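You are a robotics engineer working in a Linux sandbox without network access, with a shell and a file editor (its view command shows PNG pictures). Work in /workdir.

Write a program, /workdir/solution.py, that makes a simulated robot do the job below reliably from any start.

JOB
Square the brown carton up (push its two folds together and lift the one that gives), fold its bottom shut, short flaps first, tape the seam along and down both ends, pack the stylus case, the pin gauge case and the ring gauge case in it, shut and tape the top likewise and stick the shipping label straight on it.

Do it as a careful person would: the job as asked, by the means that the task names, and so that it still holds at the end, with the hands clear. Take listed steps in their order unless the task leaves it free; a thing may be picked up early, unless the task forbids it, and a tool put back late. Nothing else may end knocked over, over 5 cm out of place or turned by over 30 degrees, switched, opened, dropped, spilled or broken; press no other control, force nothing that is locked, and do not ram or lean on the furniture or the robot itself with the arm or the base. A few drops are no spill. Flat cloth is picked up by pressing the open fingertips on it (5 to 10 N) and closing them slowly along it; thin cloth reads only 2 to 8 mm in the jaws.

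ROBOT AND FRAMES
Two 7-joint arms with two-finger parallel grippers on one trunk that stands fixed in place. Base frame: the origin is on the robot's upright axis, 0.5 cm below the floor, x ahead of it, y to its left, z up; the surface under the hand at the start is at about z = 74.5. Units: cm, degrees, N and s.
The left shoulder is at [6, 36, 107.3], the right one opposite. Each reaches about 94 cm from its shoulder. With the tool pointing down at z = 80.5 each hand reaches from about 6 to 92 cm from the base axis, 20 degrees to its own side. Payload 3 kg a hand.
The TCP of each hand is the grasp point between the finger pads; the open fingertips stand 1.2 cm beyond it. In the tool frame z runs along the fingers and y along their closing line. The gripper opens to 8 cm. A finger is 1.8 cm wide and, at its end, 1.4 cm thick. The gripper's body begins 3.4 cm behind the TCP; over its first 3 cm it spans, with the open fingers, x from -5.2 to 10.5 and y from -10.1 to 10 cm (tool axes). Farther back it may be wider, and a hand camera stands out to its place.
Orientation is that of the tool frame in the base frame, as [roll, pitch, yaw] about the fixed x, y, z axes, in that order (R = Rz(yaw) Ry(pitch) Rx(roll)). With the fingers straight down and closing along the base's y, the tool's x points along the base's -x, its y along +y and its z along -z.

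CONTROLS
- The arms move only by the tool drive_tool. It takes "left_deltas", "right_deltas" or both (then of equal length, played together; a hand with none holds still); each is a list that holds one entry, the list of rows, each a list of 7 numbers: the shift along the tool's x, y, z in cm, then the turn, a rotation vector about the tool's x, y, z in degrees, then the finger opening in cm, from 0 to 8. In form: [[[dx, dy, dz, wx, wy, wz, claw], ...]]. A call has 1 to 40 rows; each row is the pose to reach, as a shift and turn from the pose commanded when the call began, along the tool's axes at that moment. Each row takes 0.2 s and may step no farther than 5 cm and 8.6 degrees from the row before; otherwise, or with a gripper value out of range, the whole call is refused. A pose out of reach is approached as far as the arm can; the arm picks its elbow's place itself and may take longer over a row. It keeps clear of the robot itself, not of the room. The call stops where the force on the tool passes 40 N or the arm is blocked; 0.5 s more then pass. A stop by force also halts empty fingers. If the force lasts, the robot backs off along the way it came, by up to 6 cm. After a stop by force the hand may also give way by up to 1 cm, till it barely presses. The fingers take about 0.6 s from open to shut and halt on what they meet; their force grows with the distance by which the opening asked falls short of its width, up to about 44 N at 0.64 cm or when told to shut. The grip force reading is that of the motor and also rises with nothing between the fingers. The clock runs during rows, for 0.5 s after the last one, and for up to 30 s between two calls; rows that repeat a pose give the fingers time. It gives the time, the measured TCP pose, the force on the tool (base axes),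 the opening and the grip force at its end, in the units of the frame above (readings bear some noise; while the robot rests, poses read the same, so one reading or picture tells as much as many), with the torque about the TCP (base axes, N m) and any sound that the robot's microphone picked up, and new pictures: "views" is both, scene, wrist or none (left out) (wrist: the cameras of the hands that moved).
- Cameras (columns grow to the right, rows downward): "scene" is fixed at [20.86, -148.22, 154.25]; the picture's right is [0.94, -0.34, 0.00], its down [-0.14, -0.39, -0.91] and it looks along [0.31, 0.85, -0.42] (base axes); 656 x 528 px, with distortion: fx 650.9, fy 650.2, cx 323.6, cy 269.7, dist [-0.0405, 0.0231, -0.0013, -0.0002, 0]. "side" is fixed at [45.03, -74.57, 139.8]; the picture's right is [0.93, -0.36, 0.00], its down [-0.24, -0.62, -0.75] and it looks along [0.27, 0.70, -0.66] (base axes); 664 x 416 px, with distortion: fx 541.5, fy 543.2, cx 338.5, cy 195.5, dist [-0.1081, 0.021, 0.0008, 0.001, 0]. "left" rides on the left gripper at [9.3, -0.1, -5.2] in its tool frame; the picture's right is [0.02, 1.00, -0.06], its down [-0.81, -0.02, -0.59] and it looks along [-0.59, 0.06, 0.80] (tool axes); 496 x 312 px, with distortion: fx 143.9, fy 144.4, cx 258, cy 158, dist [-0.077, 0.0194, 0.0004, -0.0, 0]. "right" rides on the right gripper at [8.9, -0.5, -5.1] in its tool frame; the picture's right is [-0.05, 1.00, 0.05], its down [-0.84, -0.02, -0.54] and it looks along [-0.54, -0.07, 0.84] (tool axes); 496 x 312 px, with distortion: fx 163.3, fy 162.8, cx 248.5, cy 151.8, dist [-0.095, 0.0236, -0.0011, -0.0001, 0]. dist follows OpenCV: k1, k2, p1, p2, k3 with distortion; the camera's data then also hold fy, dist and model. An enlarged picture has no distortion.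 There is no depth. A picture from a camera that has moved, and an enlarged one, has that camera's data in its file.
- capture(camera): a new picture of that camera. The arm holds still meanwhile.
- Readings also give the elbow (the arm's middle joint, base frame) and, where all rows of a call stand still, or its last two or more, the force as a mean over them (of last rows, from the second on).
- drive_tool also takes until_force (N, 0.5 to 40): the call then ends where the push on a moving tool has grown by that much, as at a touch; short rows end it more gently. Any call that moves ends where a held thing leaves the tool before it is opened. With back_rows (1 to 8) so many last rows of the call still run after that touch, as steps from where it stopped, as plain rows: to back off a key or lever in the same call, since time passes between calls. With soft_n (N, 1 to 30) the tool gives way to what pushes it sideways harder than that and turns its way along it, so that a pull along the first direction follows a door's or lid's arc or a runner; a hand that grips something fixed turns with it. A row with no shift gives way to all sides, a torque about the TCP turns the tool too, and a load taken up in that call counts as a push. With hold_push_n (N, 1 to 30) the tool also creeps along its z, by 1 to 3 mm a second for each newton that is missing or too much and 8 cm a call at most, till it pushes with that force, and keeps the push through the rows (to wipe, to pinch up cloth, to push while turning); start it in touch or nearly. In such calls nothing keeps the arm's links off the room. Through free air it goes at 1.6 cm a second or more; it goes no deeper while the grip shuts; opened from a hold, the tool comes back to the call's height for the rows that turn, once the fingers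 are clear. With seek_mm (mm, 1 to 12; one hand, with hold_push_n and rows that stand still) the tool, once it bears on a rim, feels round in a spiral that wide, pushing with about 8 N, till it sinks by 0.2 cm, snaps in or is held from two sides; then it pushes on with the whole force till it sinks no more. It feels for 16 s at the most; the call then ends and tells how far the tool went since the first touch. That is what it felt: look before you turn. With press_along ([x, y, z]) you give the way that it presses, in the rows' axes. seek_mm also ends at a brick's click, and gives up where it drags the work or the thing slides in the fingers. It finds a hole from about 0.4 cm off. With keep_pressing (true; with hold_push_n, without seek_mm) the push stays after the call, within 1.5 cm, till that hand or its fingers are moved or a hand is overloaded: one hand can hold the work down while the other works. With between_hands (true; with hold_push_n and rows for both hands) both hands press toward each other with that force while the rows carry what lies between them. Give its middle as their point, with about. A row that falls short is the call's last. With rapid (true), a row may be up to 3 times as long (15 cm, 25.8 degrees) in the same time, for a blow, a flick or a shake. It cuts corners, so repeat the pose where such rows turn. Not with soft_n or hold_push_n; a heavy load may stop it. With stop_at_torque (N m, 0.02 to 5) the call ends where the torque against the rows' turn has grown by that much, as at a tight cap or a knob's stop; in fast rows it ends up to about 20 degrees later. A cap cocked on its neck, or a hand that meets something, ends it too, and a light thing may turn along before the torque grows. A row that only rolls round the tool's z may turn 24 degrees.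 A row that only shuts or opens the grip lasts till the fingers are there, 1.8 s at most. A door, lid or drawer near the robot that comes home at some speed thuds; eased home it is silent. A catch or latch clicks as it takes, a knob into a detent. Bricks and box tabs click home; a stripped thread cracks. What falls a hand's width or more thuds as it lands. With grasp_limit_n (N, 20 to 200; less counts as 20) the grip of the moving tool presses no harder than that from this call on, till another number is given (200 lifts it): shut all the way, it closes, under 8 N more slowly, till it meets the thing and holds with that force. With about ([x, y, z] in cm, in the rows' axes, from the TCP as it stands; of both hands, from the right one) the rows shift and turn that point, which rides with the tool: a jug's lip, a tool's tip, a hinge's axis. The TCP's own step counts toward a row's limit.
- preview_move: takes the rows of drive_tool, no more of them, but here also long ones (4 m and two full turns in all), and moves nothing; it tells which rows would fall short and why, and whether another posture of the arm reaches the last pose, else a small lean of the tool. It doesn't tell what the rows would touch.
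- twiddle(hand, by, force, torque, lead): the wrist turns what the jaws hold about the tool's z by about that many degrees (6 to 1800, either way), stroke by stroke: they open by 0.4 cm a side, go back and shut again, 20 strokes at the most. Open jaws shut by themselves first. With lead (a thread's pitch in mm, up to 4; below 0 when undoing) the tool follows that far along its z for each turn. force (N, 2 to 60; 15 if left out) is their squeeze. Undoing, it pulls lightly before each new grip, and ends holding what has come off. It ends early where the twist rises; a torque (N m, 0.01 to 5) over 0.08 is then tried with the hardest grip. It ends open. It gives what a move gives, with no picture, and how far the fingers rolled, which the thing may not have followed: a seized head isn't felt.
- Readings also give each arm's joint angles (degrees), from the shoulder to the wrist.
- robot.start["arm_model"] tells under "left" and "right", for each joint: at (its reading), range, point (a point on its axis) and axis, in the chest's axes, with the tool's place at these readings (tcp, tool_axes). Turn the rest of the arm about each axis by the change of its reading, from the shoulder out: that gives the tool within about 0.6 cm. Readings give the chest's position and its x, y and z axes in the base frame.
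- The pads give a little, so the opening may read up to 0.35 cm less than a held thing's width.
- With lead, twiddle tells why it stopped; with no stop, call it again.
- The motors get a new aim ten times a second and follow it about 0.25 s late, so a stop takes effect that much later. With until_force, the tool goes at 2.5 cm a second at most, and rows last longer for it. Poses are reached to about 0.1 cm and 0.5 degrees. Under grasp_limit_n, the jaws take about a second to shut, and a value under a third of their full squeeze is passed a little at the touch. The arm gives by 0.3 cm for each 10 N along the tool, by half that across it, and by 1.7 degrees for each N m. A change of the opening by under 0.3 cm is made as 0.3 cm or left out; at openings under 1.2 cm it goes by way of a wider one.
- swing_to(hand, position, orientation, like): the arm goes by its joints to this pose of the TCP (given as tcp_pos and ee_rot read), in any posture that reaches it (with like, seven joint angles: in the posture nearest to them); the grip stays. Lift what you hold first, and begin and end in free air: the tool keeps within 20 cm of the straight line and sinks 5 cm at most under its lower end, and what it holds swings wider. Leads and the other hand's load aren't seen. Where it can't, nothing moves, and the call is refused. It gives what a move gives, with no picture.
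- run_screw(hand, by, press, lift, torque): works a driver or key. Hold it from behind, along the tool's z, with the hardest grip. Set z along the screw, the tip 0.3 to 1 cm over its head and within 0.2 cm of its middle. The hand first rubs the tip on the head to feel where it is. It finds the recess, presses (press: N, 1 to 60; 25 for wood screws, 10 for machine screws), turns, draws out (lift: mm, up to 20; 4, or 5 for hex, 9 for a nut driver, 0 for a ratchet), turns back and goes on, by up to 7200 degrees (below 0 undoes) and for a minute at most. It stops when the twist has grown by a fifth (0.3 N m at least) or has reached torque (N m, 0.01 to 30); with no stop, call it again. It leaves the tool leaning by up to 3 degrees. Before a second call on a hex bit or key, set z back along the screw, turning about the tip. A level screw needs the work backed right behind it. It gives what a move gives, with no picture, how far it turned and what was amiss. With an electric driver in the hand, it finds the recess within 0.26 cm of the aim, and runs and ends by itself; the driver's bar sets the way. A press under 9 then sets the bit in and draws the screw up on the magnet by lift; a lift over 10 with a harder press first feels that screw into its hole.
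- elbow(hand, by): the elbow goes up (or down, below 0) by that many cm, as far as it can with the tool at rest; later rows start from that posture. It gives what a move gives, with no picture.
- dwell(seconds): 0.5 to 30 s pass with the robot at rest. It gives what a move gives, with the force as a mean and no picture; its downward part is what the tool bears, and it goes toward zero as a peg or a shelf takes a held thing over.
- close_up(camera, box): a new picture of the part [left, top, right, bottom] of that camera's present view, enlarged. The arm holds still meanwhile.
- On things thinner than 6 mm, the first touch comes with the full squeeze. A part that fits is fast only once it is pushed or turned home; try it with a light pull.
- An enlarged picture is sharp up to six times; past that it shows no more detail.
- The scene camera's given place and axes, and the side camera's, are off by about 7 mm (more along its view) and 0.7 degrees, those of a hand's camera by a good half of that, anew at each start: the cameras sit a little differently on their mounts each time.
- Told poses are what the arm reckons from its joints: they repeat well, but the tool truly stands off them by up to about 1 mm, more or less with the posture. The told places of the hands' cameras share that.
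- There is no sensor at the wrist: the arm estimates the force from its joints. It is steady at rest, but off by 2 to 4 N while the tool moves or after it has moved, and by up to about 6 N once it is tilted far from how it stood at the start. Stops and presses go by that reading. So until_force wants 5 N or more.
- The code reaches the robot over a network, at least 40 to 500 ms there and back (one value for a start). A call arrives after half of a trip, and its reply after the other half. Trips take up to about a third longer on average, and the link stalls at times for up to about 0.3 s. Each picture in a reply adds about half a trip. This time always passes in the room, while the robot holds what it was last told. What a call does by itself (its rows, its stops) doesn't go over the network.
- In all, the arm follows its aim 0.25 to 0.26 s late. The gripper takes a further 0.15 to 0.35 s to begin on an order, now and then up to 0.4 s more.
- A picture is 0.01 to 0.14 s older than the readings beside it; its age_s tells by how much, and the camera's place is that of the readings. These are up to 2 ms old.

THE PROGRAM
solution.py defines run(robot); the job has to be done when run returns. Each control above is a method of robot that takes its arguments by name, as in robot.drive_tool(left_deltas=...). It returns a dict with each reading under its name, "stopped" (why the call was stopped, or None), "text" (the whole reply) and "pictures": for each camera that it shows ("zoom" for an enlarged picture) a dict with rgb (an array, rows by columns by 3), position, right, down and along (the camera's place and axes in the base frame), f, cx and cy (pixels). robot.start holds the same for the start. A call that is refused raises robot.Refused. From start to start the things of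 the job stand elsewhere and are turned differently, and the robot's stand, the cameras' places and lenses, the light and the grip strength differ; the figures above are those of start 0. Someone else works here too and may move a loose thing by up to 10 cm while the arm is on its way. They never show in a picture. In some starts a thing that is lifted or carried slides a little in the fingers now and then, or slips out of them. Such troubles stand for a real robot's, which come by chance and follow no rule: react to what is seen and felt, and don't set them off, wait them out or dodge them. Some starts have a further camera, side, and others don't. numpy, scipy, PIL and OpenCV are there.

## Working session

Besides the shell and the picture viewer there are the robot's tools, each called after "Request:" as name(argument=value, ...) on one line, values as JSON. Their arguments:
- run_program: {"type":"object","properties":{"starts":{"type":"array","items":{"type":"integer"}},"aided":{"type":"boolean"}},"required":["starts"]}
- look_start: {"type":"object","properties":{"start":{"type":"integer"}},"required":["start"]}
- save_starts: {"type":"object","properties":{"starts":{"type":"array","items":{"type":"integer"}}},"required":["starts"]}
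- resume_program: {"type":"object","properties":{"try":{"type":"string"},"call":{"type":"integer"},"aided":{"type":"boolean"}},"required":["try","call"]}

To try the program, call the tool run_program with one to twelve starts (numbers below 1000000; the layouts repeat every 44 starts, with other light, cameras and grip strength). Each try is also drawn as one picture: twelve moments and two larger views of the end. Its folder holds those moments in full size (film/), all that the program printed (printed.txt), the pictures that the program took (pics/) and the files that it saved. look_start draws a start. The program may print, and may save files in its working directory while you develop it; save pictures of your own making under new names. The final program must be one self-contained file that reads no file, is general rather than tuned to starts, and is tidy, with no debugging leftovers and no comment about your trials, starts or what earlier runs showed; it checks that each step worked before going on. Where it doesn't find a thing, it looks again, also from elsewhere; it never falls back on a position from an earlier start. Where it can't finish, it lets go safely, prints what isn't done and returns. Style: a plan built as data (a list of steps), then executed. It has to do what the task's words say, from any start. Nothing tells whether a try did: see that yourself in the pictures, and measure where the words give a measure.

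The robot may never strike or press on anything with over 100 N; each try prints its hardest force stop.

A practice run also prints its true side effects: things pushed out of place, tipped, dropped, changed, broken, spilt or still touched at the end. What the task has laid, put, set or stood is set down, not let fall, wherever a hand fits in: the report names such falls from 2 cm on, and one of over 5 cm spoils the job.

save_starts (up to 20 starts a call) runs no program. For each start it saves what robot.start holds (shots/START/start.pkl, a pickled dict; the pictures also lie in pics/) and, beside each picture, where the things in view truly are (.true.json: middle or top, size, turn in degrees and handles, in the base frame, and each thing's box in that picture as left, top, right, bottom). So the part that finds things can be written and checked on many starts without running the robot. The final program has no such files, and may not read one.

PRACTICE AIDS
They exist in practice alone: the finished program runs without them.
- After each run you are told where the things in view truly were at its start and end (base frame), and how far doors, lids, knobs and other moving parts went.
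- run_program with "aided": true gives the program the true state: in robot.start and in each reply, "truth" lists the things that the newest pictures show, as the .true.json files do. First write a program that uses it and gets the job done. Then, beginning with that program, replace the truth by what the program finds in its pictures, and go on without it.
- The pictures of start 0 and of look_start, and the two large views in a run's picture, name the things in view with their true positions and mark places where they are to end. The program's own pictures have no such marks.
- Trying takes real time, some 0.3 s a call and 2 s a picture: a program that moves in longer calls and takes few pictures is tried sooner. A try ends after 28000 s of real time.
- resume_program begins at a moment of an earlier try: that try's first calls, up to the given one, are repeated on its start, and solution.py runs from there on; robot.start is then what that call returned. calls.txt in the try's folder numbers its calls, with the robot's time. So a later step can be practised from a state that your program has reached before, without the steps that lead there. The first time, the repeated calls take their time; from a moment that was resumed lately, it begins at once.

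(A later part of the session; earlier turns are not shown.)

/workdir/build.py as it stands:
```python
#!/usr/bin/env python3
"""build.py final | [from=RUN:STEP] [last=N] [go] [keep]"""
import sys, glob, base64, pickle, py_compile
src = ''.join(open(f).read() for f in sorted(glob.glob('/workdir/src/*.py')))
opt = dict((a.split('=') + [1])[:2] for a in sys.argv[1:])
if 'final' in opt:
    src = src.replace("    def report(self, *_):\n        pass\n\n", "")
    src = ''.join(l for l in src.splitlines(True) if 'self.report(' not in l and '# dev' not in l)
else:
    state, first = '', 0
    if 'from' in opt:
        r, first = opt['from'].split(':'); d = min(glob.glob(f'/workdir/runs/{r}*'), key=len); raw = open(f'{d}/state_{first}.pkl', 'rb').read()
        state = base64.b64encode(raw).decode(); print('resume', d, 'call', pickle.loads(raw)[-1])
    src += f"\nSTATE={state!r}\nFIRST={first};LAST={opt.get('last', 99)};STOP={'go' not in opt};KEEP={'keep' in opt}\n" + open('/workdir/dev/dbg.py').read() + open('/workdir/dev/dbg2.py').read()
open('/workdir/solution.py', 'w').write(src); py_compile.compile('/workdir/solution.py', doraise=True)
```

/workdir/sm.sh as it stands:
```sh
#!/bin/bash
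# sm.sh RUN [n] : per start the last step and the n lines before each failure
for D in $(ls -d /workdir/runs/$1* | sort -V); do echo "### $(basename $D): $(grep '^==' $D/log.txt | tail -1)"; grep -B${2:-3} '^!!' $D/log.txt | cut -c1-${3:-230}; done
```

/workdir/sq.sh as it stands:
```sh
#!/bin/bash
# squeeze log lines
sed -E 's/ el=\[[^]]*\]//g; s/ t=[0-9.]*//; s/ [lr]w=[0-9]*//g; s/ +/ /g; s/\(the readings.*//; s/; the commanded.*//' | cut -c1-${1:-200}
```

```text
truly, parts that move: brown carton back wall turns from 90 (shut) to 0 (open) degrees: 178 at the start, 45 to 178 on the way, 90.1 at the end; brown carton back top flap turns from 90 (shut) to 0 (open) degrees: 0 at the start, -1.4 to 1.1 on the way, -1.4 at the end; brown carton right wall turns from 90 (shut) to 0 (open) degrees: 2 at the start, 2 to 135 on the way, 89.9 at the end; brown carton right top flap turns from 90 (shut) to 0 (open) degrees: -0 at the start, -0 to -0 on the way, -0 at the end; brown carton back bottom flap turns from 90 (shut) to 0 (open) degrees: 0 at the start, 0 to 87.9 on the way, 49.3 at the end; brown carton right bottom flap turns from 90 (shut) to 0 (open) degrees: -0 at the start, -3.6 to 108.8 on the way, 86.7 at the end; brown carton front top flap turns from 90 (shut) to 0 (open) degrees: 0 at the start, -0.4 to 1.5 on the way, 1.5 at the end; brown carton left wall turns from 90 (shut) to 0 (open) degrees: 2 at the start, 2 to 135 on the way, 89.9 at the end
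Could not drop 1: dropped on purpose.
Could not drop 0: dropped on purpose.
Could not step back: the carton does not stand as it should.
Could not step back: the carton does not stand as it should.
Could not step back: the carton does not stand as it should.
Not done: drop 0; drop 2; tape the bottom; put the tape gun back; turn the carton over; spread the top flaps; pack the stylus case; pack the pin gauge case; pack the ring gauge case; raise the top flaps; fold the short top flaps; fold the long top flaps; tape the top; put the tape gun back; peel the label off the feeder; stick the label on; press the label down; take the hands clear.

start 30: the program ran to its end; ended at 2006 s after 865 calls; force stops 2, the hardest at 41 N; side effects: open day tee was pushed out of place; picture: runs/121_start30/film.png
truly, at the start (base frame, cm): brown carton middle [74.3, -23.1, 73.9], turned -108.0 degrees; stylus case middle [53.8, -0.9, 75.1], turned -159.0 degrees; brown carton inside top [70.2, -21.8, 81.1], turned -108.0 degrees; pin gauge case middle [72.3, -1.8, 75.3], turned 102.0 degrees; ring gauge case middle [60.1, 21.2, 75.4], turned -81.0 degrees; shipping label middle [75.2, 14.2, 81.3], turned -93.0 degrees; label feeder middle [77.8, 14.1, 77.5], turned -93.0 degrees; brown carton back bottom flap middle [61.9, -33.9, 74.8], turned to 0.0 degrees (shut 90.0, open 0.0); brown carton right bottom flap middle [61.3, -37.2, 74.2], turned to -0.0 degrees (shut 90.0, open 0.0); yellow lead plug middle [63.7, 41.2, 74.4], turned 157.0 degrees; brown carton back wall middle [70.0, -36.4, 74.8], turned to 178.0 degrees (shut 90.0, open 0.0); brown carton right wall middle [69.0, -39.6, 74.2], turned to 2.0 degrees (shut 90.0, open 0.0); brown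 carton left bottom flap middle [67.6, -17.4, 74.5], turned to 0.0 degrees (shut 90.0, open 0.0); brown carton front bottom flap middle [66.2, -20.5, 73.9], turned to 0.0 degrees (shut 90.0, open 0.0); brown carton right top flap middle [76.7, -42.1, 74.2], turned to -0.0 degrees (shut 90.0, open 0.0); brown carton back top flap middle [78.1, -39.0, 74.8], turned to 0.0 degrees (shut 90.0, open 0.0)
truly, at the end (base frame, cm): brown carton middle [51.6, 9.9, 85.7], turned -160.0 degrees; stylus case middle [52.1, 39.9, 75.1], turned 172.0 degrees; brown carton inside top [54.1, 3.1, 90.0], turned -160.0 degrees; pin gauge case middle [49.6, -67.4, 75.3], turned -16.0 degrees; ring gauge case middle [38.1, 52.0, 75.4], turned -79.0 degrees; shipping label middle [75.2, 14.2, 81.3], turned -93.0 degrees; brown carton front bottom flap middle [52.5, 7.3, 93.0], turned to 49.8 degrees (shut 90.0, open 0.0); brown carton right bottom flap middle [47.5, 0.7, 90.4], turned to 86.8 degrees (shut 90.0, open 0.0); brown carton back bottom flap middle [55.6, -1.3, 93.1], turned to 46.8 degrees (shut 90.0, open 0.0); brown carton right wall middle [44.1, -0.6, 85.7], turned to 89.5 degrees (shut 90.0, open 0.0); brown carton back wall middle [56.5, -3.7, 85.7], turned to 90.5 degrees (shut 90.0, open 0.0); brown carton left bottom flap middle [60.5, 5.5, 90.4], turned to 87.1 degrees (shut 90.0, open 0.0); brown carton right top flap middle [44.1, -0.5, 77.7], turned to -0.0 degrees (shut 90.0, open 0.0); brown carton front top flap middle [51.6, 9.8, 77.3], turned to 1.5 degrees (shut 90.0, open 0.0)
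truly, parts that move: brown carton back bottom flap turns from 90 (shut) to 0 (open) degrees: 0 at the start, 0 to 88.1 on the way, 46.8 at the end; brown carton right bottom flap turns from 90 (shut) to 0 (open) degrees: -0 at the start, -4.6 to 108.9 on the way, 86.8 at the end; brown carton back wall turns from 90 (shut) to 0 (open) degrees: 178 at the start, 45 to 178 on the way, 90.5 at the end; brown carton right wall turns from 90 (shut) to 0 (open) degrees: 2 at the start, 2 to 135 on the way, 89.5 at the end; brown carton left bottom flap turns from 90 (shut) to 0 (open) degrees: 0 at the start, 0 to 108.6 on the way, 87.1 at the end; brown carton front bottom flap turns from 90 (shut) to 0 (open) degrees: 0 at the start, 0 to 88.5 on the way, 49.8 at the end; brown carton right top flap turns from 90 (shut) to 0 (open) degrees: -0 at the start, -0 to -0 on the way, -0 at the end; brown carton back top flap turns from 90 (shut) to 0 (open) degrees: 0 at the start, -0.2 to 1.4 on the way, 0.1 at the end
Could not clear room for the work: stopped in row 4 (left hand): the held thing left the tool; the commanded pose is now the measured one.
Could not drop 1: dropped on purpose.
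Could not drop 0: dropped on purpose.
Could not drop 0: the tape gun could not be picked up.
Could not drop 0: the tape gun could not be picked up.
Could not drop 0: stopped in row 17 (right hand): the held thing left the tool; the commanded pose is now the measured one.
Could not drop 0: the tape gun could not be picked up.
Could not drop 0: the tape gun could not be picked up.
Not done: drop 0; drop 2; tape the bottom; put the tape gun back; turn the carton over; spread the top flaps; pack the stylus case; pack the pin gauge case; pack the ring gauge case; raise the top flaps; fold the short top flaps; fold the long top flaps; tape the top; put the tape gun back; peel the label off the feeder; stick the label on; press the label down; take the hands clear.

start 31: the program ran to its end; ended at 2382 s after 1010 calls; force stops 2, the hardest at 40 N; side effects: none; picture: runs/121_start31/film.png
truly, at the start (base frame, cm): brown carton middle [54.2, 6.5, 74.2], turned -78.0 degrees; stylus case middle [74.1, 18.9, 75.3], turned 115.0 degrees; brown carton inside top [50.5, 5.8, 80.8], turned -78.0 degrees; pin gauge case middle [78.9, 7.7, 75.5], turned -72.0 degrees; ring gauge case middle [53.0, 27.6, 75.6], turned 178.0 degrees; shipping label middle [87.7, 26.3, 81.6], turned -90.0 degrees; yellow lead plug middle [63.5, 49.8, 74.8], turned 147.0 degrees; brown carton back wall middle [56.8, -6.0, 75.1], turned to 178.0 degrees (shut 90.0, open 0.0); brown carton right wall middle [57.3, -8.3, 74.5], turned to 2.0 degrees (shut 90.0, open 0.0); brown carton back top flap middle [64.4, -4.5, 75.1], turned to 0.0 degrees (shut 90.0, open 0.0); brown carton right top flap middle [64.5, -6.8, 74.5], turned to -0.0 degrees (shut 90.0, open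 0.0); brown carton back bottom flap middle [49.3, -7.6, 75.1], turned to 0.0 degrees (shut 90.0, open 0.0); brown carton right bottom flap middle [50.1, -9.8, 74.5], turned to -0.0 degrees (shut 90.0, open 0.0); green lead plug middle [58.8, 64.5, 74.7], turned -173.0 degrees; brown carton front top flap middle [61.8, 8.1, 74.2], turned to 0.0 degrees (shut 90.0, open 0.0); brown carton left wall middle [53.8, 8.8, 74.8], turned to 2.0 degrees (shut 90.0, open 0.0)
truly, at the end (base frame, cm): brown carton middle [58.5, 2.3, 85.0], turned -166.0 degrees; stylus case middle [68.4, 40.3, 75.3], turned -157.0 degrees; brown carton inside top [60.1, -4.1, 88.8], turned -166.0 degrees; pin gauge case middle [52.2, 42.0, 75.5], turned -12.0 degrees; ring gauge case middle [53.0, 27.6, 75.6], turned 178.0 degrees; shipping label middle [87.7, 26.3, 81.6], turned -90.0 degrees; brown carton front bottom flap middle [59.1, -0.2, 91.5], turned to 49.9 degrees (shut 90.0, open 0.0); brown carton back bottom flap middle [61.0, -8.4, 91.8], turned to 44.4 degrees (shut 90.0, open 0.0); brown carton right bottom flap middle [54.6, -5.5, 89.2], turned to 86.4 degrees (shut 90.0, open 0.0); brown carton right wall middle [51.4, -6.3, 85.0], turned to 89.3 degrees (shut 90.0, open 0.0); brown carton back wall middle [61.6, -10.6, 85.0], turned to 90.7 degrees (shut 90.0, open 0.0); brown carton left bottom flap middle [65.5, -2.8, 89.2], turned to 86.9 degrees (shut 90.0, open 0.0)
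truly, parts that move: brown carton back wall turns from 90 (shut) to 0 (open) degrees: 178 at the start, 45 to 178 on the way, 90.7 at the end; brown carton right wall turns from 90 (shut) to 0 (open) degrees: 2 at the start, 2 to 135 on the way, 89.3 at the end; brown carton back top flap turns from 90 (shut) to 0 (open) degrees: 0 at the start, -1.1 to 1.4 on the way, 0.2 at the end; brown carton right top flap turns from 90 (shut) to 0 (open) degrees: -0 at the start, -0 to -0 on the way, -0 at the end; brown carton back bottom flap turns from 90 (shut) to 0 (open) degrees: 0 at the start, 0 to 85.9 on the way, 44.4 at the end; brown carton right bottom flap turns from 90 (shut) to 0 (open) degrees: -0 at the start, -3.4 to 107.2 on the way, 86.4 at the end; brown carton front top flap turns from 90 (shut) to 0 (open) degrees: 0 at the start, -0.5 to 1.9 on the way, 1.3 at the end; brown carton left wall turns from 90 (shut) to 0 (open) degrees: 2 at the start, 2 to 135 on the way, 89.3 at the end
Could not drop 1: dropped on purpose.
Could not drop 0: dropped on purpose.
Could not drop 0: the tape gun could not be picked up.
Could not drop 0: the tape gun could not be picked up.
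Could not drop 0: the tape gun could not be picked up.
Could not drop 0: the tape gun could not be picked up.
Could not drop 0: the tape gun could not be picked up.
Not done: drop 0; drop 2; tape the bottom; put the tape gun back; turn the carton over; spread the top flaps; pack the stylus case; pack the pin gauge case; pack the ring gauge case; raise the top flaps; fold the short top flaps; fold the long top flaps; tape the top; put the tape gun back; peel the label off the feeder; stick the label on; press the label down; take the hands clear.

start 32: the program ran to its end; ended at 1605 s after 1052 calls; force stops 0; side effects: none; picture: runs/121_start32/film.png
truly, at the start (base frame, cm): brown carton middle [62.0, -24.6, 73.8], turned -82.0 degrees; stylus case middle [48.1, -5.1, 74.9], turned 143.0 degrees; brown carton inside top [58.3, -25.1, 81.5], turned -82.0 degrees; pin gauge case middle [70.7, 15.7, 75.1], turned -97.0 degrees; ring gauge case middle [77.0, 0.3, 75.2], turned 95.0 degrees; shipping label middle [82.8, 13.3, 81.2], turned -124.0 degrees; brown carton left bottom flap middle [54.0, -23.8, 74.5], turned to 0.0 degrees (shut 90.0, open 0.0); brown carton front bottom flap middle [53.9, -25.8, 73.8], turned to 0.0 degrees (shut 90.0, open 0.0); brown carton back bottom flap middle [56.0, -40.6, 74.7], turned to 0.0 degrees (shut 90.0, open 0.0); yellow lead plug middle [68.9, 40.9, 74.4], turned -140.0 degrees; brown carton left wall middle [61.7, -22.7, 74.5], turned to 2.0 degrees (shut 90.0, open 0.0); label feeder middle [84.9, 11.8, 77.4], turned -124.0 degrees; brown carton right bottom flap middle [56.7, -42.5, 74.1], turned to -0.0 degrees (shut 90.0, open 0.0); brown carton back wall middle [64.1, -39.5,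 74.7], turned to 178.0 degrees (shut 90.0, open 0.0); brown carton right wall middle [64.4, -41.4, 74.1], turned to 2.0 degrees (shut 90.0, open 0.0); brown carton left top flap middle [69.4, -21.6, 74.5], turned to 0.0 degrees (shut 90.0, open 0.0)
truly, at the end (base frame, cm): brown carton middle [51.3, 17.7, 85.6], turned -134.0 degrees; stylus case middle [52.1, 39.9, 74.9], turned 173.0 degrees; brown carton inside top [56.8, 12.4, 89.4], turned -134.0 degrees; pin gauge case middle [52.2, 54.1, 75.1], turned -7.0 degrees; ring gauge case middle [51.8, -64.1, 75.2], turned 5.0 degrees; shipping label middle [82.8, 13.3, 81.2], turned -124.0 degrees; brown carton front bottom flap middle [53.4, 15.7, 92.4], turned to 50.0 degrees (shut 90.0, open 0.0); brown carton right bottom flap middle [52.7, 8.1, 89.8], turned to 87.4 degrees (shut 90.0, open 0.0); brown carton right wall middle [50.1, 5.4, 85.6], turned to 89.2 degrees (shut 90.0, open 0.0); brown carton back bottom flap middle [60.2, 8.9, 92.6], turned to 47.5 degrees (shut 90.0, open 0.0); brown carton left bottom flap middle [60.8, 16.6, 89.7], turned to 87.6 degrees (shut 90.0, open 0.0); brown carton left wall middle [63.5, 19.3, 85.6], turned to 89.2 degrees (shut 90.0, open 0.0); brown carton back wall middle [62.2, 6.9, 85.6], turned to 90.8 degrees (shut 90.0, open 0.0); brown carton right top flap middle [50.1, 5.4, 77.8], turned to 0.0 degrees (shut 90.0, open 0.0); brown carton front top flap middle [51.4, 17.7, 77.4], turned to 1.4 degrees (shut 90.0, open 0.0)
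truly, parts that move: brown carton left bottom flap turns from 90 (shut) to 0 (open) degrees: 0 at the start, 0 to 110 on the way, 87.6 at the end; brown carton front bottom flap turns from 90 (shut) to 0 (open) degrees: 0 at the start, -1.7 to 89.1 on the way, 50 at the end; brown carton back bottom flap turns from 90 (shut) to 0 (open) degrees: 0 at the start, 0 to 86.5 on the way, 47.5 at the end; brown carton left wall turns from 90 (shut) to 0 (open) degrees: 2 at the start, 2 to 135 on the way, 89.2 at the end; brown carton right bottom flap turns from 90 (shut) to 0 (open) degrees: -0 at the start, -3.3 to 107.8 on the way, 87.4 at the end; brown carton back wall turns from 90 (shut) to 0 (open) degrees: 178 at the start, 45 to 178 on the way, 90.8 at the end; brown carton right wall turns from 90 (shut) to 0 (open) degrees: 2 at the start, 2 to 135 on the way, 89.2 at the end; brown carton left top flap turns from 90 (shut) to 0 (open) degrees: 0 at the start, 0 to 0 on the way, 0 at the end
Could not drop 1: dropped on purpose.
Could not drop 1: the tape gun could not be picked up.
Could not drop 1: the tape gun could not be picked up.
Could not drop 1: the tape gun could not be picked up.
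Could not drop 1: the tape gun could not be picked up.
Could not drop 1: the tape gun could not be picked up.
Not done: drop 1; drop 0; drop 2; tape the bottom; put the tape gun back; turn the carton over; spread the top flaps; pack the stylus case; pack the pin gauge case; pack the ring gauge case; raise the top flaps; fold the short top flaps; fold the long top flaps; tape the top; put the tape gun back; peel the label off the feeder; stick the label on; press the label down; take the hands clear.

start 33: the program ran to its end; ended at 2189 s after 980 calls; force stops 3, the hardest at 43 N; side effects: none; picture: runs/121_start33/film.png
truly, at the start (base frame, cm): brown carton middle [69.5, -10.8, 75.2], turned -101.0 degrees; stylus case middle [60.0, 10.5, 76.3], turned -168.0 degrees; brown carton inside top [65.3, -10.1, 83.1], turned -101.0 degrees; pin gauge case middle [82.0, 3.1, 76.5], turned -82.0 degrees; ring gauge case middle [73.3, 24.8, 76.6], turned 123.0 degrees; shipping label middle [90.4, 15.1, 82.5], turned -73.0 degrees; brown carton back wall middle [66.6, -26.0, 76.1], turned to 178.0 degrees (shut 90.0, open 0.0); brown carton back bottom flap middle [58.0, -24.4, 76.1], turned to 0.0 degrees (shut 90.0, open 0.0); brown carton right wall middle [66.4, -27.4, 75.4], turned to 2.0 degrees (shut 90.0, open 0.0); brown carton right bottom flap middle [58.1, -25.8, 75.4], turned to -0.0 degrees (shut 90.0, open 0.0); brown carton back top flap middle [75.3, -27.6, 76.1], turned to 0.0 degrees (shut 90.0, open 0.0); brown carton right top flap middle [74.7, -28.9, 75.4], turned to -0.0 degrees (shut 90.0, open 0.0); brown carton left wall middle [69.7, -9.5, 75.8], turned to 2.0 degrees (shut 90.0, open 0.0); brown carton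 left bottom flap middle [61.5, -8.0, 75.8], turned to 0.0 degrees (shut 90.0, open 0.0); brown carton front bottom flap middle [60.8, -9.2, 75.2], turned to 0.0 degrees (shut 90.0, open 0.0); brown carton left top flap middle [78.0, -11.0, 75.8], turned to 0.0 degrees (shut 90.0, open 0.0)
truly, at the end (base frame, cm): brown carton middle [52.0, 13.6, 87.7], turned -123.0 degrees; stylus case middle [52.2, 40.0, 76.3], turned -169.0 degrees; brown carton inside top [58.6, 9.4, 91.9], turned -123.0 degrees; pin gauge case middle [70.4, 40.1, 76.5], turned 7.0 degrees; ring gauge case middle [73.3, 24.8, 76.6], turned 123.0 degrees; shipping label middle [90.4, 15.1, 82.5], turned -73.0 degrees; brown carton front bottom flap middle [54.5, 12.0, 95.1], turned to 48.6 degrees (shut 90.0, open 0.0); brown carton right bottom flap middle [55.8, 4.8, 92.3], turned to 87.3 degrees (shut 90.0, open 0.0); brown carton right wall middle [53.6, 1.5, 87.7], turned to 89.5 degrees (shut 90.0, open 0.0); brown carton left bottom flap middle [61.5, 13.8, 92.3], turned to 87.3 degrees (shut 90.0, open 0.0); brown carton back bottom flap middle [62.7, 6.6, 95.1], turned to 49.1 degrees (shut 90.0, open 0.0); brown carton left wall middle [63.6, 17.1, 87.7], turned to 89.5 degrees (shut 90.0, open 0.0); brown carton right top flap middle [53.6, 1.5, 79.3], turned to -0.0 degrees (shut 90.0, open 0.0); brown carton back wall middle [65.3, 5.0, 87.7], turned to 90.5 degrees (shut 90.0, open 0.0); brown carton front top flap middle [52.1, 13.6, 78.9], turned to 1.6 degrees (shut 90.0, open 0.0)
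truly, parts that move: brown carton back wall turns from 90 (shut) to 0 (open) degrees: 178 at the start, 45.6 to 178 on the way, 90.5 at the end; brown carton back bottom flap turns from 90 (shut) to 0 (open) degrees: 0 at the start, -1.7 to 87.2 on the way, 49.1 at the end; brown carton right wall turns from 90 (shut) to 0 (open) degrees: 2 at the start, 2 to 134.4 on the way, 89.5 at the end; brown carton right bottom flap turns from 90 (shut) to 0 (open) degrees: -0 at the start, -3.3 to 109.7 on the way, 87.3 at the end; brown carton back top flap turns from 90 (shut) to 0 (open) degrees: 0 at the start, -0.3 to 1.3 on the way, -0.3 at the end; brown carton right top flap turns from 90 (shut) to 0 (open) degrees: -0 at the start, -0 to -0 on the way, -0 at the end; brown carton left wall turns from 90 (shut) to 0 (open) degrees: 2 at the start, 2 to 134.4 on the way, 89.5 at the end; brown carton left bottom flap turns from 90 (shut) to 0 (open) degrees: 0 at the start, 0 to 108.6 on the way, 87.3 at the end
Could not drop 1: dropped on purpose.
Could not drop 0: dropped on purpose.
Could not drop 0: the tape gun could not be picked up.
Could not drop 0: the tape gun could not be picked up.
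Could not drop 0: the tape gun could not be picked up.
Could not drop 0: the tape gun could not be picked up.
Could not drop 0: the tape gun could not be picked up.
Not done: drop 0; drop 2; tape the bottom; put the tape gun back; turn the carton over; spread the top flaps; pack the stylus case; pack the pin gauge case; pack the ring gauge case; raise the top flaps; fold the short top flaps; fold the long top flaps; tape the top; put the tape gun back; peel the label off the feeder; stick the label on; press the label down; take the hands clear.

start 34: the program ran to its end; ended at 909 s after 439 calls; force stops 1, the hardest at 40 N; side effects: parcel gun is still touched; picture: runs/121_start34/film.png
truly, at the start (base frame, cm): brown carton middle [68.5, -20.6, 74.3], turned -83.0 degrees; stylus case middle [77.5, 2.4, 75.4], turned -160.0 degrees; brown carton inside top [64.0, -21.1, 81.9], turned -83.0 degrees; pin gauge case middle [57.6, -1.3, 75.6], turned 126.0 degrees; ring gauge case middle [44.0, 6.7, 75.7], turned 157.0 degrees; shipping label middle [70.9, 17.5, 81.6], turned -111.0 degrees; label feeder middle [73.4, 16.5, 77.9], turned -111.0 degrees; brown carton back bottom flap middle [61.5, -36.5, 75.2], turned to 0.0 degrees (shut 90.0, open 0.0); brown carton right bottom flap middle [62.1, -38.2, 74.6], turned to -0.0 degrees (shut 90.0, open 0.0); yellow lead plug middle [60.6, 39.2, 74.8], turned -138.0 degrees; brown carton front bottom flap middle [59.7, -21.7, 74.3], turned to 0.0 degrees (shut 90.0, open 0.0); brown carton left bottom flap middle [59.8, -19.9, 74.9], turned to 0.0 degrees (shut 90.0, open 0.0); brown carton back wall middle [70.3, -35.4, 75.2], turned to 178.0 degrees (shut 90.0, open 0.0);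 brown carton right wall middle [70.5, -37.2, 74.6], turned to 2.0 degrees (shut 90.0, open 0.0); red tape gun middle [57.4, -56.4, 77.0], turned -20.0 degrees; brown carton left wall middle [68.3, -18.9, 74.9], turned to 2.0 degrees (shut 90.0, open 0.0)
truly, at the end (base frame, cm): brown carton middle [47.5, 23.7, 86.8], turned -107.0 degrees; stylus case middle [36.1, -66.1, 75.4], turned 170.0 degrees; brown carton inside top [54.8, 21.5, 91.3], turned -107.0 degrees; pin gauge case middle [48.0, 39.9, 75.6], turned -174.0 degrees; ring gauge case middle [46.1, 53.9, 75.7], turned -113.0 degrees; shipping label middle [71.0, 17.5, 81.6], turned -111.0 degrees; red tape gun middle [45.6, -7.4, 124.5], turned 125.0 degrees; brown carton front bottom flap middle [50.1, 22.9, 94.5], turned to 47.5 degrees (shut 90.0, open 0.0); brown carton left bottom flap middle [56.4, 26.8, 91.8], turned to 86.6 degrees (shut 90.0, open 0.0); brown carton left wall middle [57.6, 30.4, 86.8], turned to 90.0 degrees (shut 90.0, open 0.0); brown carton back bottom flap middle [59.5, 20.0, 94.6], turned to 44.8 degrees (shut 90.0, open 0.0); brown carton right bottom flap middle [53.1, 16.1, 91.7], turned to 86.8 degrees (shut 90.0, open 0.0); green lead plug middle [58.2, 52.9, 74.8], turned -180.0 degrees; brown carton left top flap middle [57.6, 30.4, 78.3], turned to 0.0 degrees (shut 90.0, open 0.0)
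truly, parts that move: brown carton back bottom flap turns from 90 (shut) to 0 (open) degrees: 0 at the start, 0 to 86.6 on the way, 44.8 at the end; brown carton right bottom flap turns from 90 (shut) to 0 (open) degrees: -0 at the start, -3.8 to 109.1 on the way, 86.8 at the end; brown carton front bottom flap turns from 90 (shut) to 0 (open) degrees: 0 at the start, -1.6 to 88.4 on the way, 47.5 at the end; brown carton left bottom flap turns from 90 (shut) to 0 (open) degrees: 0 at the start, 0 to 109.5 on the way, 86.6 at the end; brown carton back wall turns from 90 (shut) to 0 (open) degrees: 178 at the start, 45 to 178 on the way, 90 at the end; brown carton right wall turns from 90 (shut) to 0 (open) degrees: 2 at the start, 2 to 135 on the way, 90 at the end; brown carton left wall turns from 90 (shut) to 0 (open) degrees: 2 at the start, 2 to 135 on the way, 90 at the end; brown carton back top flap turns from 90 (shut) to 0 (open) degrees: 0 at the start, -0.6 to 1.7 on the way, 0.3 at the end
Could not drop 1: dropped on purpose.
Could not drop 0: dropped on purpose.
Could not drop 2: dropped on purpose.
Could not drop 2: swing_to was refused: it found no way there; nothing moved.
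Could not step back: swing_to was refused: it found no way there; nothing moved.
Could not step back: swing_to was refused: it found no way there; nothing moved.
Could not step back: swing_to was refused: it found no way there; nothing moved.
Not done: drop 2; tape the bottom; put the tape gun back; turn the carton over; spread the top flaps; pack the stylus case; pack the pin gauge case; pack the ring gauge case; raise the top flaps; fold the short top flaps; fold the long top flaps; tape the top; put the tape gun back; peel the label off the feeder; stick the label on; press the label down; take the hands clear.

start 35: the program ran to its end; ended at 1727 s after 889 calls; force stops 0; side effects: none; picture: runs/121_start35/film.png
truly, at the start (base frame, cm): brown carton middle [64.1, -25.1, 74.8], turned -100.0 degrees; stylus case middle [46.3, -12.2, 76.0], turned -147.0 degrees; brown carton inside top [60.3, -24.4, 82.7], turned -100.0 degrees; pin gauge case middle [65.9, -8.7, 76.2], turned -29.0 degrees; ring gauge case middle [59.7, 6.9, 76.3], turned -78.0 degrees; shipping label middle [81.5, 3.2, 82.2], turned -108.0 degrees; brown carton back bottom flap middle [53.1, -38.8, 75.7], turned to 0.0 degrees (shut 90.0, open 0.0); brown carton right bottom flap middle [53.2, -40.4, 75.1], turned to -0.0 degrees (shut 90.0, open 0.0); brown carton front bottom flap middle [55.8, -23.6, 74.8], turned to 0.0 degrees (shut 90.0, open 0.0); brown carton back wall middle [61.3, -40.3, 75.7], turned to 178.0 degrees (shut 90.0, open 0.0); brown carton left bottom flap middle [56.5, -22.2, 75.5], turned to 0.0 degrees (shut 90.0, open 0.0); brown carton right wall middle [61.1, -41.8, 75.1], turned to 2.0 degrees (shut 90.0, open 0.0); brown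 carton left wall middle [64.3, -23.6, 75.5], turned to 2.0 degrees (shut 90.0, open 0.0); yellow lead plug middle [64.1, 29.0, 75.3], turned -154.0 degrees; brown carton back top flap middle [69.6, -41.8, 75.7], turned to 0.0 degrees (shut 90.0, open 0.0); brown carton right top flap middle [68.9, -43.2, 75.1], turned to -0.0 degrees (shut 90.0, open 0.0)
truly, at the end (base frame, cm): brown carton middle [47.0, 11.7, 86.9], turned -124.0 degrees; stylus case middle [39.8, 50.3, 76.0], turned -57.0 degrees; brown carton inside top [53.6, 7.3, 90.7], turned -124.0 degrees; pin gauge case middle [50.0, 60.0, 76.2], turned 11.0 degrees; ring gauge case middle [52.0, 39.9, 76.3], turned -77.0 degrees; shipping label middle [89.0, 10.0, 82.2], turned -147.0 degrees; brown carton front bottom flap middle [49.5, 10.1, 93.9], turned to 50.3 degrees (shut 90.0, open 0.0); brown carton right bottom flap middle [50.5, 2.7, 91.2], turned to 86.8 degrees (shut 90.0, open 0.0); brown carton right wall middle [48.3, -0.5, 86.9], turned to 89.6 degrees (shut 90.0, open 0.0); brown carton left bottom flap middle [56.6, 11.9, 91.1], turned to 87.3 degrees (shut 90.0, open 0.0); brown carton back bottom flap middle [57.8, 4.4, 94.2], turned to 43.5 degrees (shut 90.0, open 0.0); brown carton left wall middle [58.8, 15.1, 86.9], turned to 89.6 degrees (shut 90.0, open 0.0); brown carton right top flap middle [48.3, -0.5, 78.9], turned to -0.0 degrees (shut 90.0, open 0.0); brown carton back wall middle [60.1, 2.9, 86.9], turned to 90.4 degrees (shut 90.0, open 0.0); brown carton front top flap middle [47.1, 11.7, 78.5], turned to 1.7 degrees (shut 90.0, open 0.0)
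truly, parts that move: brown carton back bottom flap turns from 90 (shut) to 0 (open) degrees: 0 at the start, -1.4 to 85.2 on the way, 43.5 at the end; brown carton right bottom flap turns from 90 (shut) to 0 (open) degrees: -0 at the start, -3.5 to 105.5 on the way, 86.8 at the end; brown carton front bottom flap turns from 90 (shut) to 0 (open) degrees: 0 at the start, -0.2 to 89.4 on the way, 50.3 at the end; brown carton back wall turns from 90 (shut) to 0 (open) degrees: 178 at the start, 45.4 to 178 on the way, 90.4 at the end; brown carton left bottom flap turns from 90 (shut) to 0 (open) degrees: 0 at the start, 0 to 106.7 on the way, 87.3 at the end; brown carton right wall turns from 90 (shut) to 0 (open) degrees: 2 at the start, 2 to 134.6 on the way, 89.6 at the end; brown carton left wall turns from 90 (shut) to 0 (open) degrees: 2 at the start, 2 to 134.6 on the way, 89.6 at the end; brown carton back top flap turns from 90 (shut) to 0 (open) degrees: 0 at the start, -1.3 to 2 on the way, -1.3 at the end
Could not clear room for the work: stopped in row 15 (left hand): the held thing left the tool; the commanded pose is now the measured one.
Could not drop 1: dropped on purpose.
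Could not drop 1: the tape gun could not be picked up.
Could not drop 1: the tape gun could not be picked up.
Could not drop 1: the tape gun could not be picked up.
Could not drop 1: a pose is out of reach.
Could not drop 1: the tape gun could not be picked up.
Not done: drop 1; drop 0; drop 2; tape the bottom; put the tape gun back; turn the carton over; spread the top flaps; pack the stylus case; pack the pin gauge case; pack the ring gauge case; raise the top flaps; fold the short top flaps; fold the long top flaps; tape the top; put the tape gun back; peel the label off the feeder; stick the label on; press the label down; take the hands clear.

start 36: the program ran to its end; ended at 403 s after 194 calls; force stops 1, the hardest at 40 N; side effects: none; picture: runs/121_start36/film.png
truly, at the start (base frame, cm): brown carton middle [68.7, -8.9, 74.6], turned -99.0 degrees; stylus case middle [79.9, 7.9, 75.7], turned -84.0 degrees; brown carton inside top [64.2, -8.2, 81.1], turned -99.0 degrees; pin gauge case middle [58.0, 8.0, 75.9], turned 16.0 degrees; ring gauge case middle [63.5, 25.7, 76.0], turned -11.0 degrees; shipping label middle [79.2, 28.9, 82.0], turned -98.0 degrees; brown carton back bottom flap middle [58.5, -20.1, 75.4], turned to 0.0 degrees (shut 90.0, open 0.0); brown carton right bottom flap middle [58.5, -22.6, 74.8], turned to -0.0 degrees (shut 90.0, open 0.0); brown carton back wall middle [66.8, -21.4, 75.4], turned to 178.0 degrees (shut 90.0, open 0.0); brown carton right wall middle [66.4, -23.8, 74.8], turned to 2.0 degrees (shut 90.0, open 0.0); brown carton back top flap middle [75.1, -22.6, 75.4], turned to 0.0 degrees (shut 90.0, open 0.0); brown carton right top flap middle [74.3, -25.0, 74.8], turned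 to -0.0 degrees (shut 90.0, open 0.0); brown carton front bottom flap middle [60.4, -7.6, 74.6], turned to 0.0 degrees (shut 90.0, open 0.0); brown carton left bottom flap middle [61.1, -5.3, 75.2], turned to 0.0 degrees (shut 90.0, open 0.0); brown carton left wall middle [69.0, -6.5, 75.2], turned to 2.0 degrees (shut 90.0, open 0.0); brown carton front top flap middle [77.0, -10.1, 74.6], turned to 0.0 degrees (shut 90.0, open 0.0)
truly, at the end (base frame, cm): brown carton middle [55.6, 2.5, 86.0], turned -167.0 degrees; stylus case middle [38.2, 48.1, 75.7], turned 6.0 degrees; brown carton inside top [57.1, -3.8, 90.6], turned -167.0 degrees; pin gauge case middle [52.1, 39.9, 75.9], turned 105.0 degrees; ring gauge case middle [63.5, 25.7, 76.0], turned -11.0 degrees; shipping label middle [79.2, 28.9, 82.0], turned -98.0 degrees; brown carton front bottom flap middle [55.6, 2.5, 94.4], turned to 0.2 degrees (shut 90.0, open 0.0); brown carton back bottom flap middle [58.1, -9.4, 94.3], turned to 15.1 degrees (shut 90.0, open 0.0); brown carton right bottom flap middle [51.4, -5.2, 91.2], turned to 83.3 degrees (shut 90.0, open 0.0); brown carton right wall middle [48.3, -5.9, 86.0], turned to 88.3 degrees (shut 90.0, open 0.0); brown carton back wall middle [58.3, -10.2, 86.0], turned to 91.7 degrees (shut 90.0, open 0.0); brown carton left bottom flap middle [62.6, -2.4, 91.8], turned to 71.8 degrees (shut 90.0, open 0.0)
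truly, parts that move: brown carton back bottom flap turns from 90 (shut) to 0 (open) degrees: 0 at the start, 0 to 32.5 on the way, 15.1 at the end; brown carton right bottom flap turns from 90 (shut) to 0 (open) degrees: -0 at the start, -3.3 to 108.7 on the way, 83.3 at the end; brown carton back wall turns from 90 (shut) to 0 (open) degrees: 178 at the start, 45 to 178 on the way, 91.7 at the end; brown carton right wall turns from 90 (shut) to 0 (open) degrees: 2 at the start, 2 to 135 on the way, 88.3 at the end; brown carton back top flap turns from 90 (shut) to 0 (open) degrees: 0 at the start, -2 to 1.3 on the way, -0.5 at the end; brown carton right top flap turns from 90 (shut) to 0 (open) degrees: -0 at the start, -0 to -0 on the way, 0 at the end; brown carton front bottom flap turns from 90 (shut) to 0 (open) degrees: 0 at the start, 0 to 1.4 on the way, 0.2 at the end; brown carton left bottom flap turns from 90 (shut) to 0 (open) degrees: 0 at the start, 0 to 106.5 on the way, 71.8 at the end
Could not fold the long bottom flaps: a short flap blocks the long one.
Could not fold the long bottom flaps: a short flap blocks the long one.
Could not fold the long bottom flaps: a short flap blocks the long one.
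Could not fold the long bottom flaps: a short flap blocks the long one.
Could not fold the long bottom flaps: a short flap blocks the long one.
Could not fold the long bottom flaps: a short flap blocks the long one.
Not done: fold the long bottom flaps; drop 1; drop 0; drop 2; tape the bottom; put the tape gun back; turn the carton over; spread the top flaps; pack the stylus case; pack the pin gauge case; pack the ring gauge case; raise the top flaps; fold the short top flaps; fold the long top flaps; tape the top; put the tape gun back; peel the label off the feeder; stick the label on; press the label down; take the hands clear.
```

```bash
cd /workdir && ./build.py && ls && wc -l src/*.py && ./sm.sh 121 | ./sq.sh 220 | head -120
```

```text
__pycache__
build.py
dev
ex.sh
last.sh
lg.sh
mont.py
pics
runs
see.sh
shots
sm.sh
solution.py
sq.sh
src
start0
xp.sh
   139 src/10_geom.py
   171 src/20_rig.py
   150 src/25_shapes.py
   218 src/30_vision.py
   150 src/40_find.py
   279 src/45_ways.py
   108 src/50_bench.py
   453 src/60_job.py
   405 src/70_steps.py
    60 src/90_plan.py
  2133 total
### 121_start27: == end (call 626)
#187 r:[ 53.1 -52.6 91.4] e=0.15 F=[ 0 2 -4] g=2.2 
#188 r:[ 65.7 -14.1 119.8] e=0.11 F=[ 3 -0 -2] g=2.2 
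#189 r:[ 74.7 -14.1 119.8] e=0.16 F=[2 1 2] g=0.0 heard: thud
!! Failed('dropped on purpose') ['fn:2258']
--
#253 r:[ 87 -8.3 115.8] e=0.14 F=[1 1 0] g=0.0 
#254 swing right [22. 28. -4. 82. 2. 30. 0.]
#255 r:[92.6 -6.2 90 ] e=4.36 F=[-1 1 1] g=0.0 right hand out of reach, approached as far as the arm can: row 13 (row 13: the arm is stretched; short by 2.3 cm and 0.0 degrees)
!! OutOfReach('a pose is out of reach') ['fn:2247', 'take:1449', 'free_up:1526', 'draw_near:1582']
--
 tape gun 0.42 82.89 1.86 259.47 74.70 0.88 0.00 
 tape gun 0.75 82.87 1.93 259.25 74.70 0.87 0.00 
 tape gun found 1.17 82.87 1.93 259.25 74.70 0.87 0.00 
!! Failed('the tape gun could not be picked up') ['fn:2247', 'take:1468']
--
 tape gun 0.32 68.71 -44.87 435.68 74.70 0.97 3.00 
 tape gun 0.77 68.68 -44.94 435.71 74.70 0.98 3.00 
 tape gun found 1.15 68.63 -44.73 434.70 74.70 0.98 2.00 
!! Failed('the tape gun could not be picked up') ['fn:2247', 'take:1468']
--
 tape gun found 1.49 76.16 -46.06 59.56 74.70 0.96 3.00 
#446 r:[ 75.9 -32.6 84.1] e=0.29 F=[1 2 2] g=0.0 
#447 r:[ 86.6 -38.9 84.2] e=6.35 F=[ 0 -1 5] g=0.0 right hand out of reach, approached as far as the arm can: row 13 (row 13: the arm is stretched; short by 0.6 cm and 0.0 degrees)
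!! OutOfReach('a pose is out of reach') ['fn:2247', 'take:1449', 'free_up:1522', 'tip_gun:1534']
--
 tape gun 0.17 100.07 -47.38 150.90 74.70 1.02 3.00 
 tape gun 0.23 101.02 -45.06 155.33 74.70 1.01 3.00 
 tape gun found 0.60 100.37 -33.69 214.32 74.70 0.98 2.00 
!! Failed('the tape gun could not be picked up') ['fn:2247', 'take:1468']
### 121_start28: == end (call 1074)
#168 r:[ 61.6 -46.1 90.6] e=0.10 F=[-1 -1 -3] g=2.2 
#169 r:[ 68.4 -20.8 118.5] e=0.06 F=[-1 -3 -1] g=2.2 
#170 r:[ 77.3 -20.7 118.6] e=0.10 F=[-2 -2 3] g=0.0 heard: thud
!! Failed('dropped on purpose') ['fn:2258']
--
 tape gun 0.15 94.22 -22.47 185.87 74.08 1.05 3.00 
 tape gun 0.23 97.12 -21.21 190.83 74.08 1.07 3.00 
 tape gun found 0.53 98.14 -24.19 225.80 74.08 0.99 0.00 
!! Failed('the tape gun could not be picked up') ['fn:2247', 'take:1468']
--
 tape gun 0.13 98.73 -20.44 554.56 74.08 1.00 3.00 
 tape gun 0.27 99.07 -20.36 553.94 74.08 1.01 3.00 
 tape gun found 0.51 98.19 -24.06 226.55 74.08 1.01 0.00 
!! Failed('the tape gun could not be picked up') ['fn:2247', 'take:1468']
--
 tape gun 0.14 100.08 -25.78 529.38 74.08 1.02 2.00 
 tape gun 0.23 99.84 -25.54 529.59 74.08 1.01 2.00 
 tape gun found 0.55 98.18 -24.17 226.83 74.08 1.00 0.00 
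!! Failed('the tape gun could not be picked up') ['fn:2247', 'take:1468']
--
 tape gun 0.12 99.50 -28.19 164.66 74.08 1.00 3.00 
 tape gun 0.20 99.80 -25.75 172.67 74.08 1.01 3.00 
 tape gun found 0.48 98.00 -23.96 226.60 74.08 1.01 0.00 
!! Failed('the tape gun could not be picked up') ['fn:2247', 'take:1468']
--
 tape gun 0.14 98.41 -20.22 555.08 74.08 0.99 3.00 
 tape gun 0.29 98.82 -20.11 554.50 74.08 1.00 3.00 
 tape gun found 0.50 97.29 -24.35 220.94 74.08 0.97 0.00 
!! Failed('the tape gun could not be picked up') ['fn:2247', 'take:1468']
### 121_start29: == end (call 272)
#168 r:[ 48.3 -54.6 90.1] e=0.05 F=[ 1 -0 -4] g=2.2 
#169 r:[ 66.4 -20.3 119.8] e=0.13 F=[ 2 -0 -3] g=2.2 
#170 r:[ 75.4 -20.4 119.7] e=0.13 F=[ 1 0 -1] g=0.0 heard: thud
!! Failed('dropped on purpose') ['fn:2258']
--
#242 r:[ 48 -54.7 90.1] e=0.09 F=[-1 0 -5] g=2.2 
#243 r:[ 59.2 -23.5 121 ] e=0.16 F=[-1 -2 -6] g=2.2 q=[ 132 -45 -107 76 16 114 60] 
#244 r:[ 59.1 -14.5 121.1] e=0.15 F=[ 1 -2 -1] g=0.0 q=[ 140 -45 -108 76 17 106 63] heard: thud
!! Failed('dropped on purpose') ['fn:2258']
### 121_start30: == end (call 865)
#57 l:[58.7 21.1 76.6] e=0.13 F=[2 1 4] g=5.7 
#58 l:[58.7 21.1 76.6] e=0.14 F=[1 1 1] g=5.7 
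#59 l:[58.7 21.1 82.6] e=0.16 F=[ 1 3 -1] g=4.4 stopped in row 4 (left hand): the held thing left the tool
!! Failed('stopped in row 4 (left hand): the held thing left the tool
--
#197 r:[ 59.6 -54.9 90.4] e=0.08 F=[ 0 0 -4] g=2.2 
#198 r:[ 61.6 -8 119.5] e=0.16 F=[ 2 3 -6] g=2.2 
#199 r:[ 70.6 -8.1 119.4] e=0.15 F=[ 2 2 -2] g=0.0 heard: thud
!! Failed('dropped on purpose') ['fn:2258']
--
#269 r:[ 59.5 -54.9 90.3] e=0.08 F=[ 0 1 -4] g=2.2 
#270 r:[ 61.2 -19 121 ] e=0.26 F=[ 1 1 -6] g=2.2 
#271 r:[ 61.3 -10 121 ] e=0.34 F=[-0 2 -1] g=0.0 heard: thud
!! Failed('dropped on purpose') ['fn:2258']
--
 tape gun 0.07 66.56 -65.85 103.45 73.75 0.99 2.00 
 tape gun 0.22 66.21 -65.92 100.13 73.75 0.99 2.00 
 tape gun found 0.82 60.68 -48.22 278.44 73.75 0.98 1.00 
!! Failed('the tape gun could not be picked up') ['fn:2247', 'take:1468']
--
 tape gun 0.21 58.91 -48.32 280.38 73.75 1.01 1.00 
 tape gun 0.71 59.28 -48.55 280.60 73.75 0.98 1.00 
 tape gun found 0.91 59.28 -48.55 280.60 73.75 0.98 1.00 
!! Failed('the tape gun could not be picked up') ['fn:2247', 'take:1468']
--
#634 r:[ 53.8 -15.8 105.8] e=0.14 F=[ 2 1 -3] g=2.2 
#635 r:[ 53.9 -15.8 101.5] e=0.81 F=[ 0 0 -3] g=2.2 TOUCH
#636 r:[ 56.6 -33.1 95.4] e=21.40 F=[0 0 0] g=0.0 stopped in row 17 (right hand): the held thing left the tool
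!! Failed('stopped in row 17 (right hand): the held thing left the tool
--
#753 r:[ 69.4 -76.6 76.9] e=0.31 F=[-0 2 7] g=2.2 
#754 r:[ 69.4 -76.6 76.9] e=0.31 F=[ 0 0 -0] g=5.2 
#755 r:[ 69.2 -76.7 82.5] e=0.13 F=[-0 -0 -2] g=5.2 
!! Failed('the tape gun could not be picked up') ['fn:2247', 'take:1468']
--
 tape gun 0.17 68.55 -80.33 258.51 73.75 0.97 0.00 
 tape gun 0.47 68.44 -80.30 259.51 73.75 0.97 0.00 
 tape gun found 1.05 68.57 -80.06 260.32 73.75 0.96 1.00 
!! Failed('the tape gun could not be picked up') ['fn:2247', 'take:1468']
### 121_start31: == end (call 1010)
#170 r:[ 64.2 -36.3 90.6] e=0.10 F=[-1 1 -4] g=2.2 
#171 r:[ 66.9 -16.4 117.7] e=0.09 F=[ 0 2 -3] g=2.2 
#172 r:[ 75.9 -16.4 117.6] e=0.10 F=[0 1 1] g=0.0 heard: thud
!! Failed('dropped on purpose') ['fn:2258']
--
#238 r:[ 64.2 -36.5 90.6] e=0.08 F=[ 0 0 -5] g=2.2 
#239 r:[ 65.9 -20.3 119.8] e=0.21 F=[-1 1 -3] g=2.2 
#240 r:[ 65.9 -11.4 119.8] e=0.33 F=[-1 1 1] g=0.0 heard: thud
!! Failed('dropped on purpose') ['fn:2258']
```

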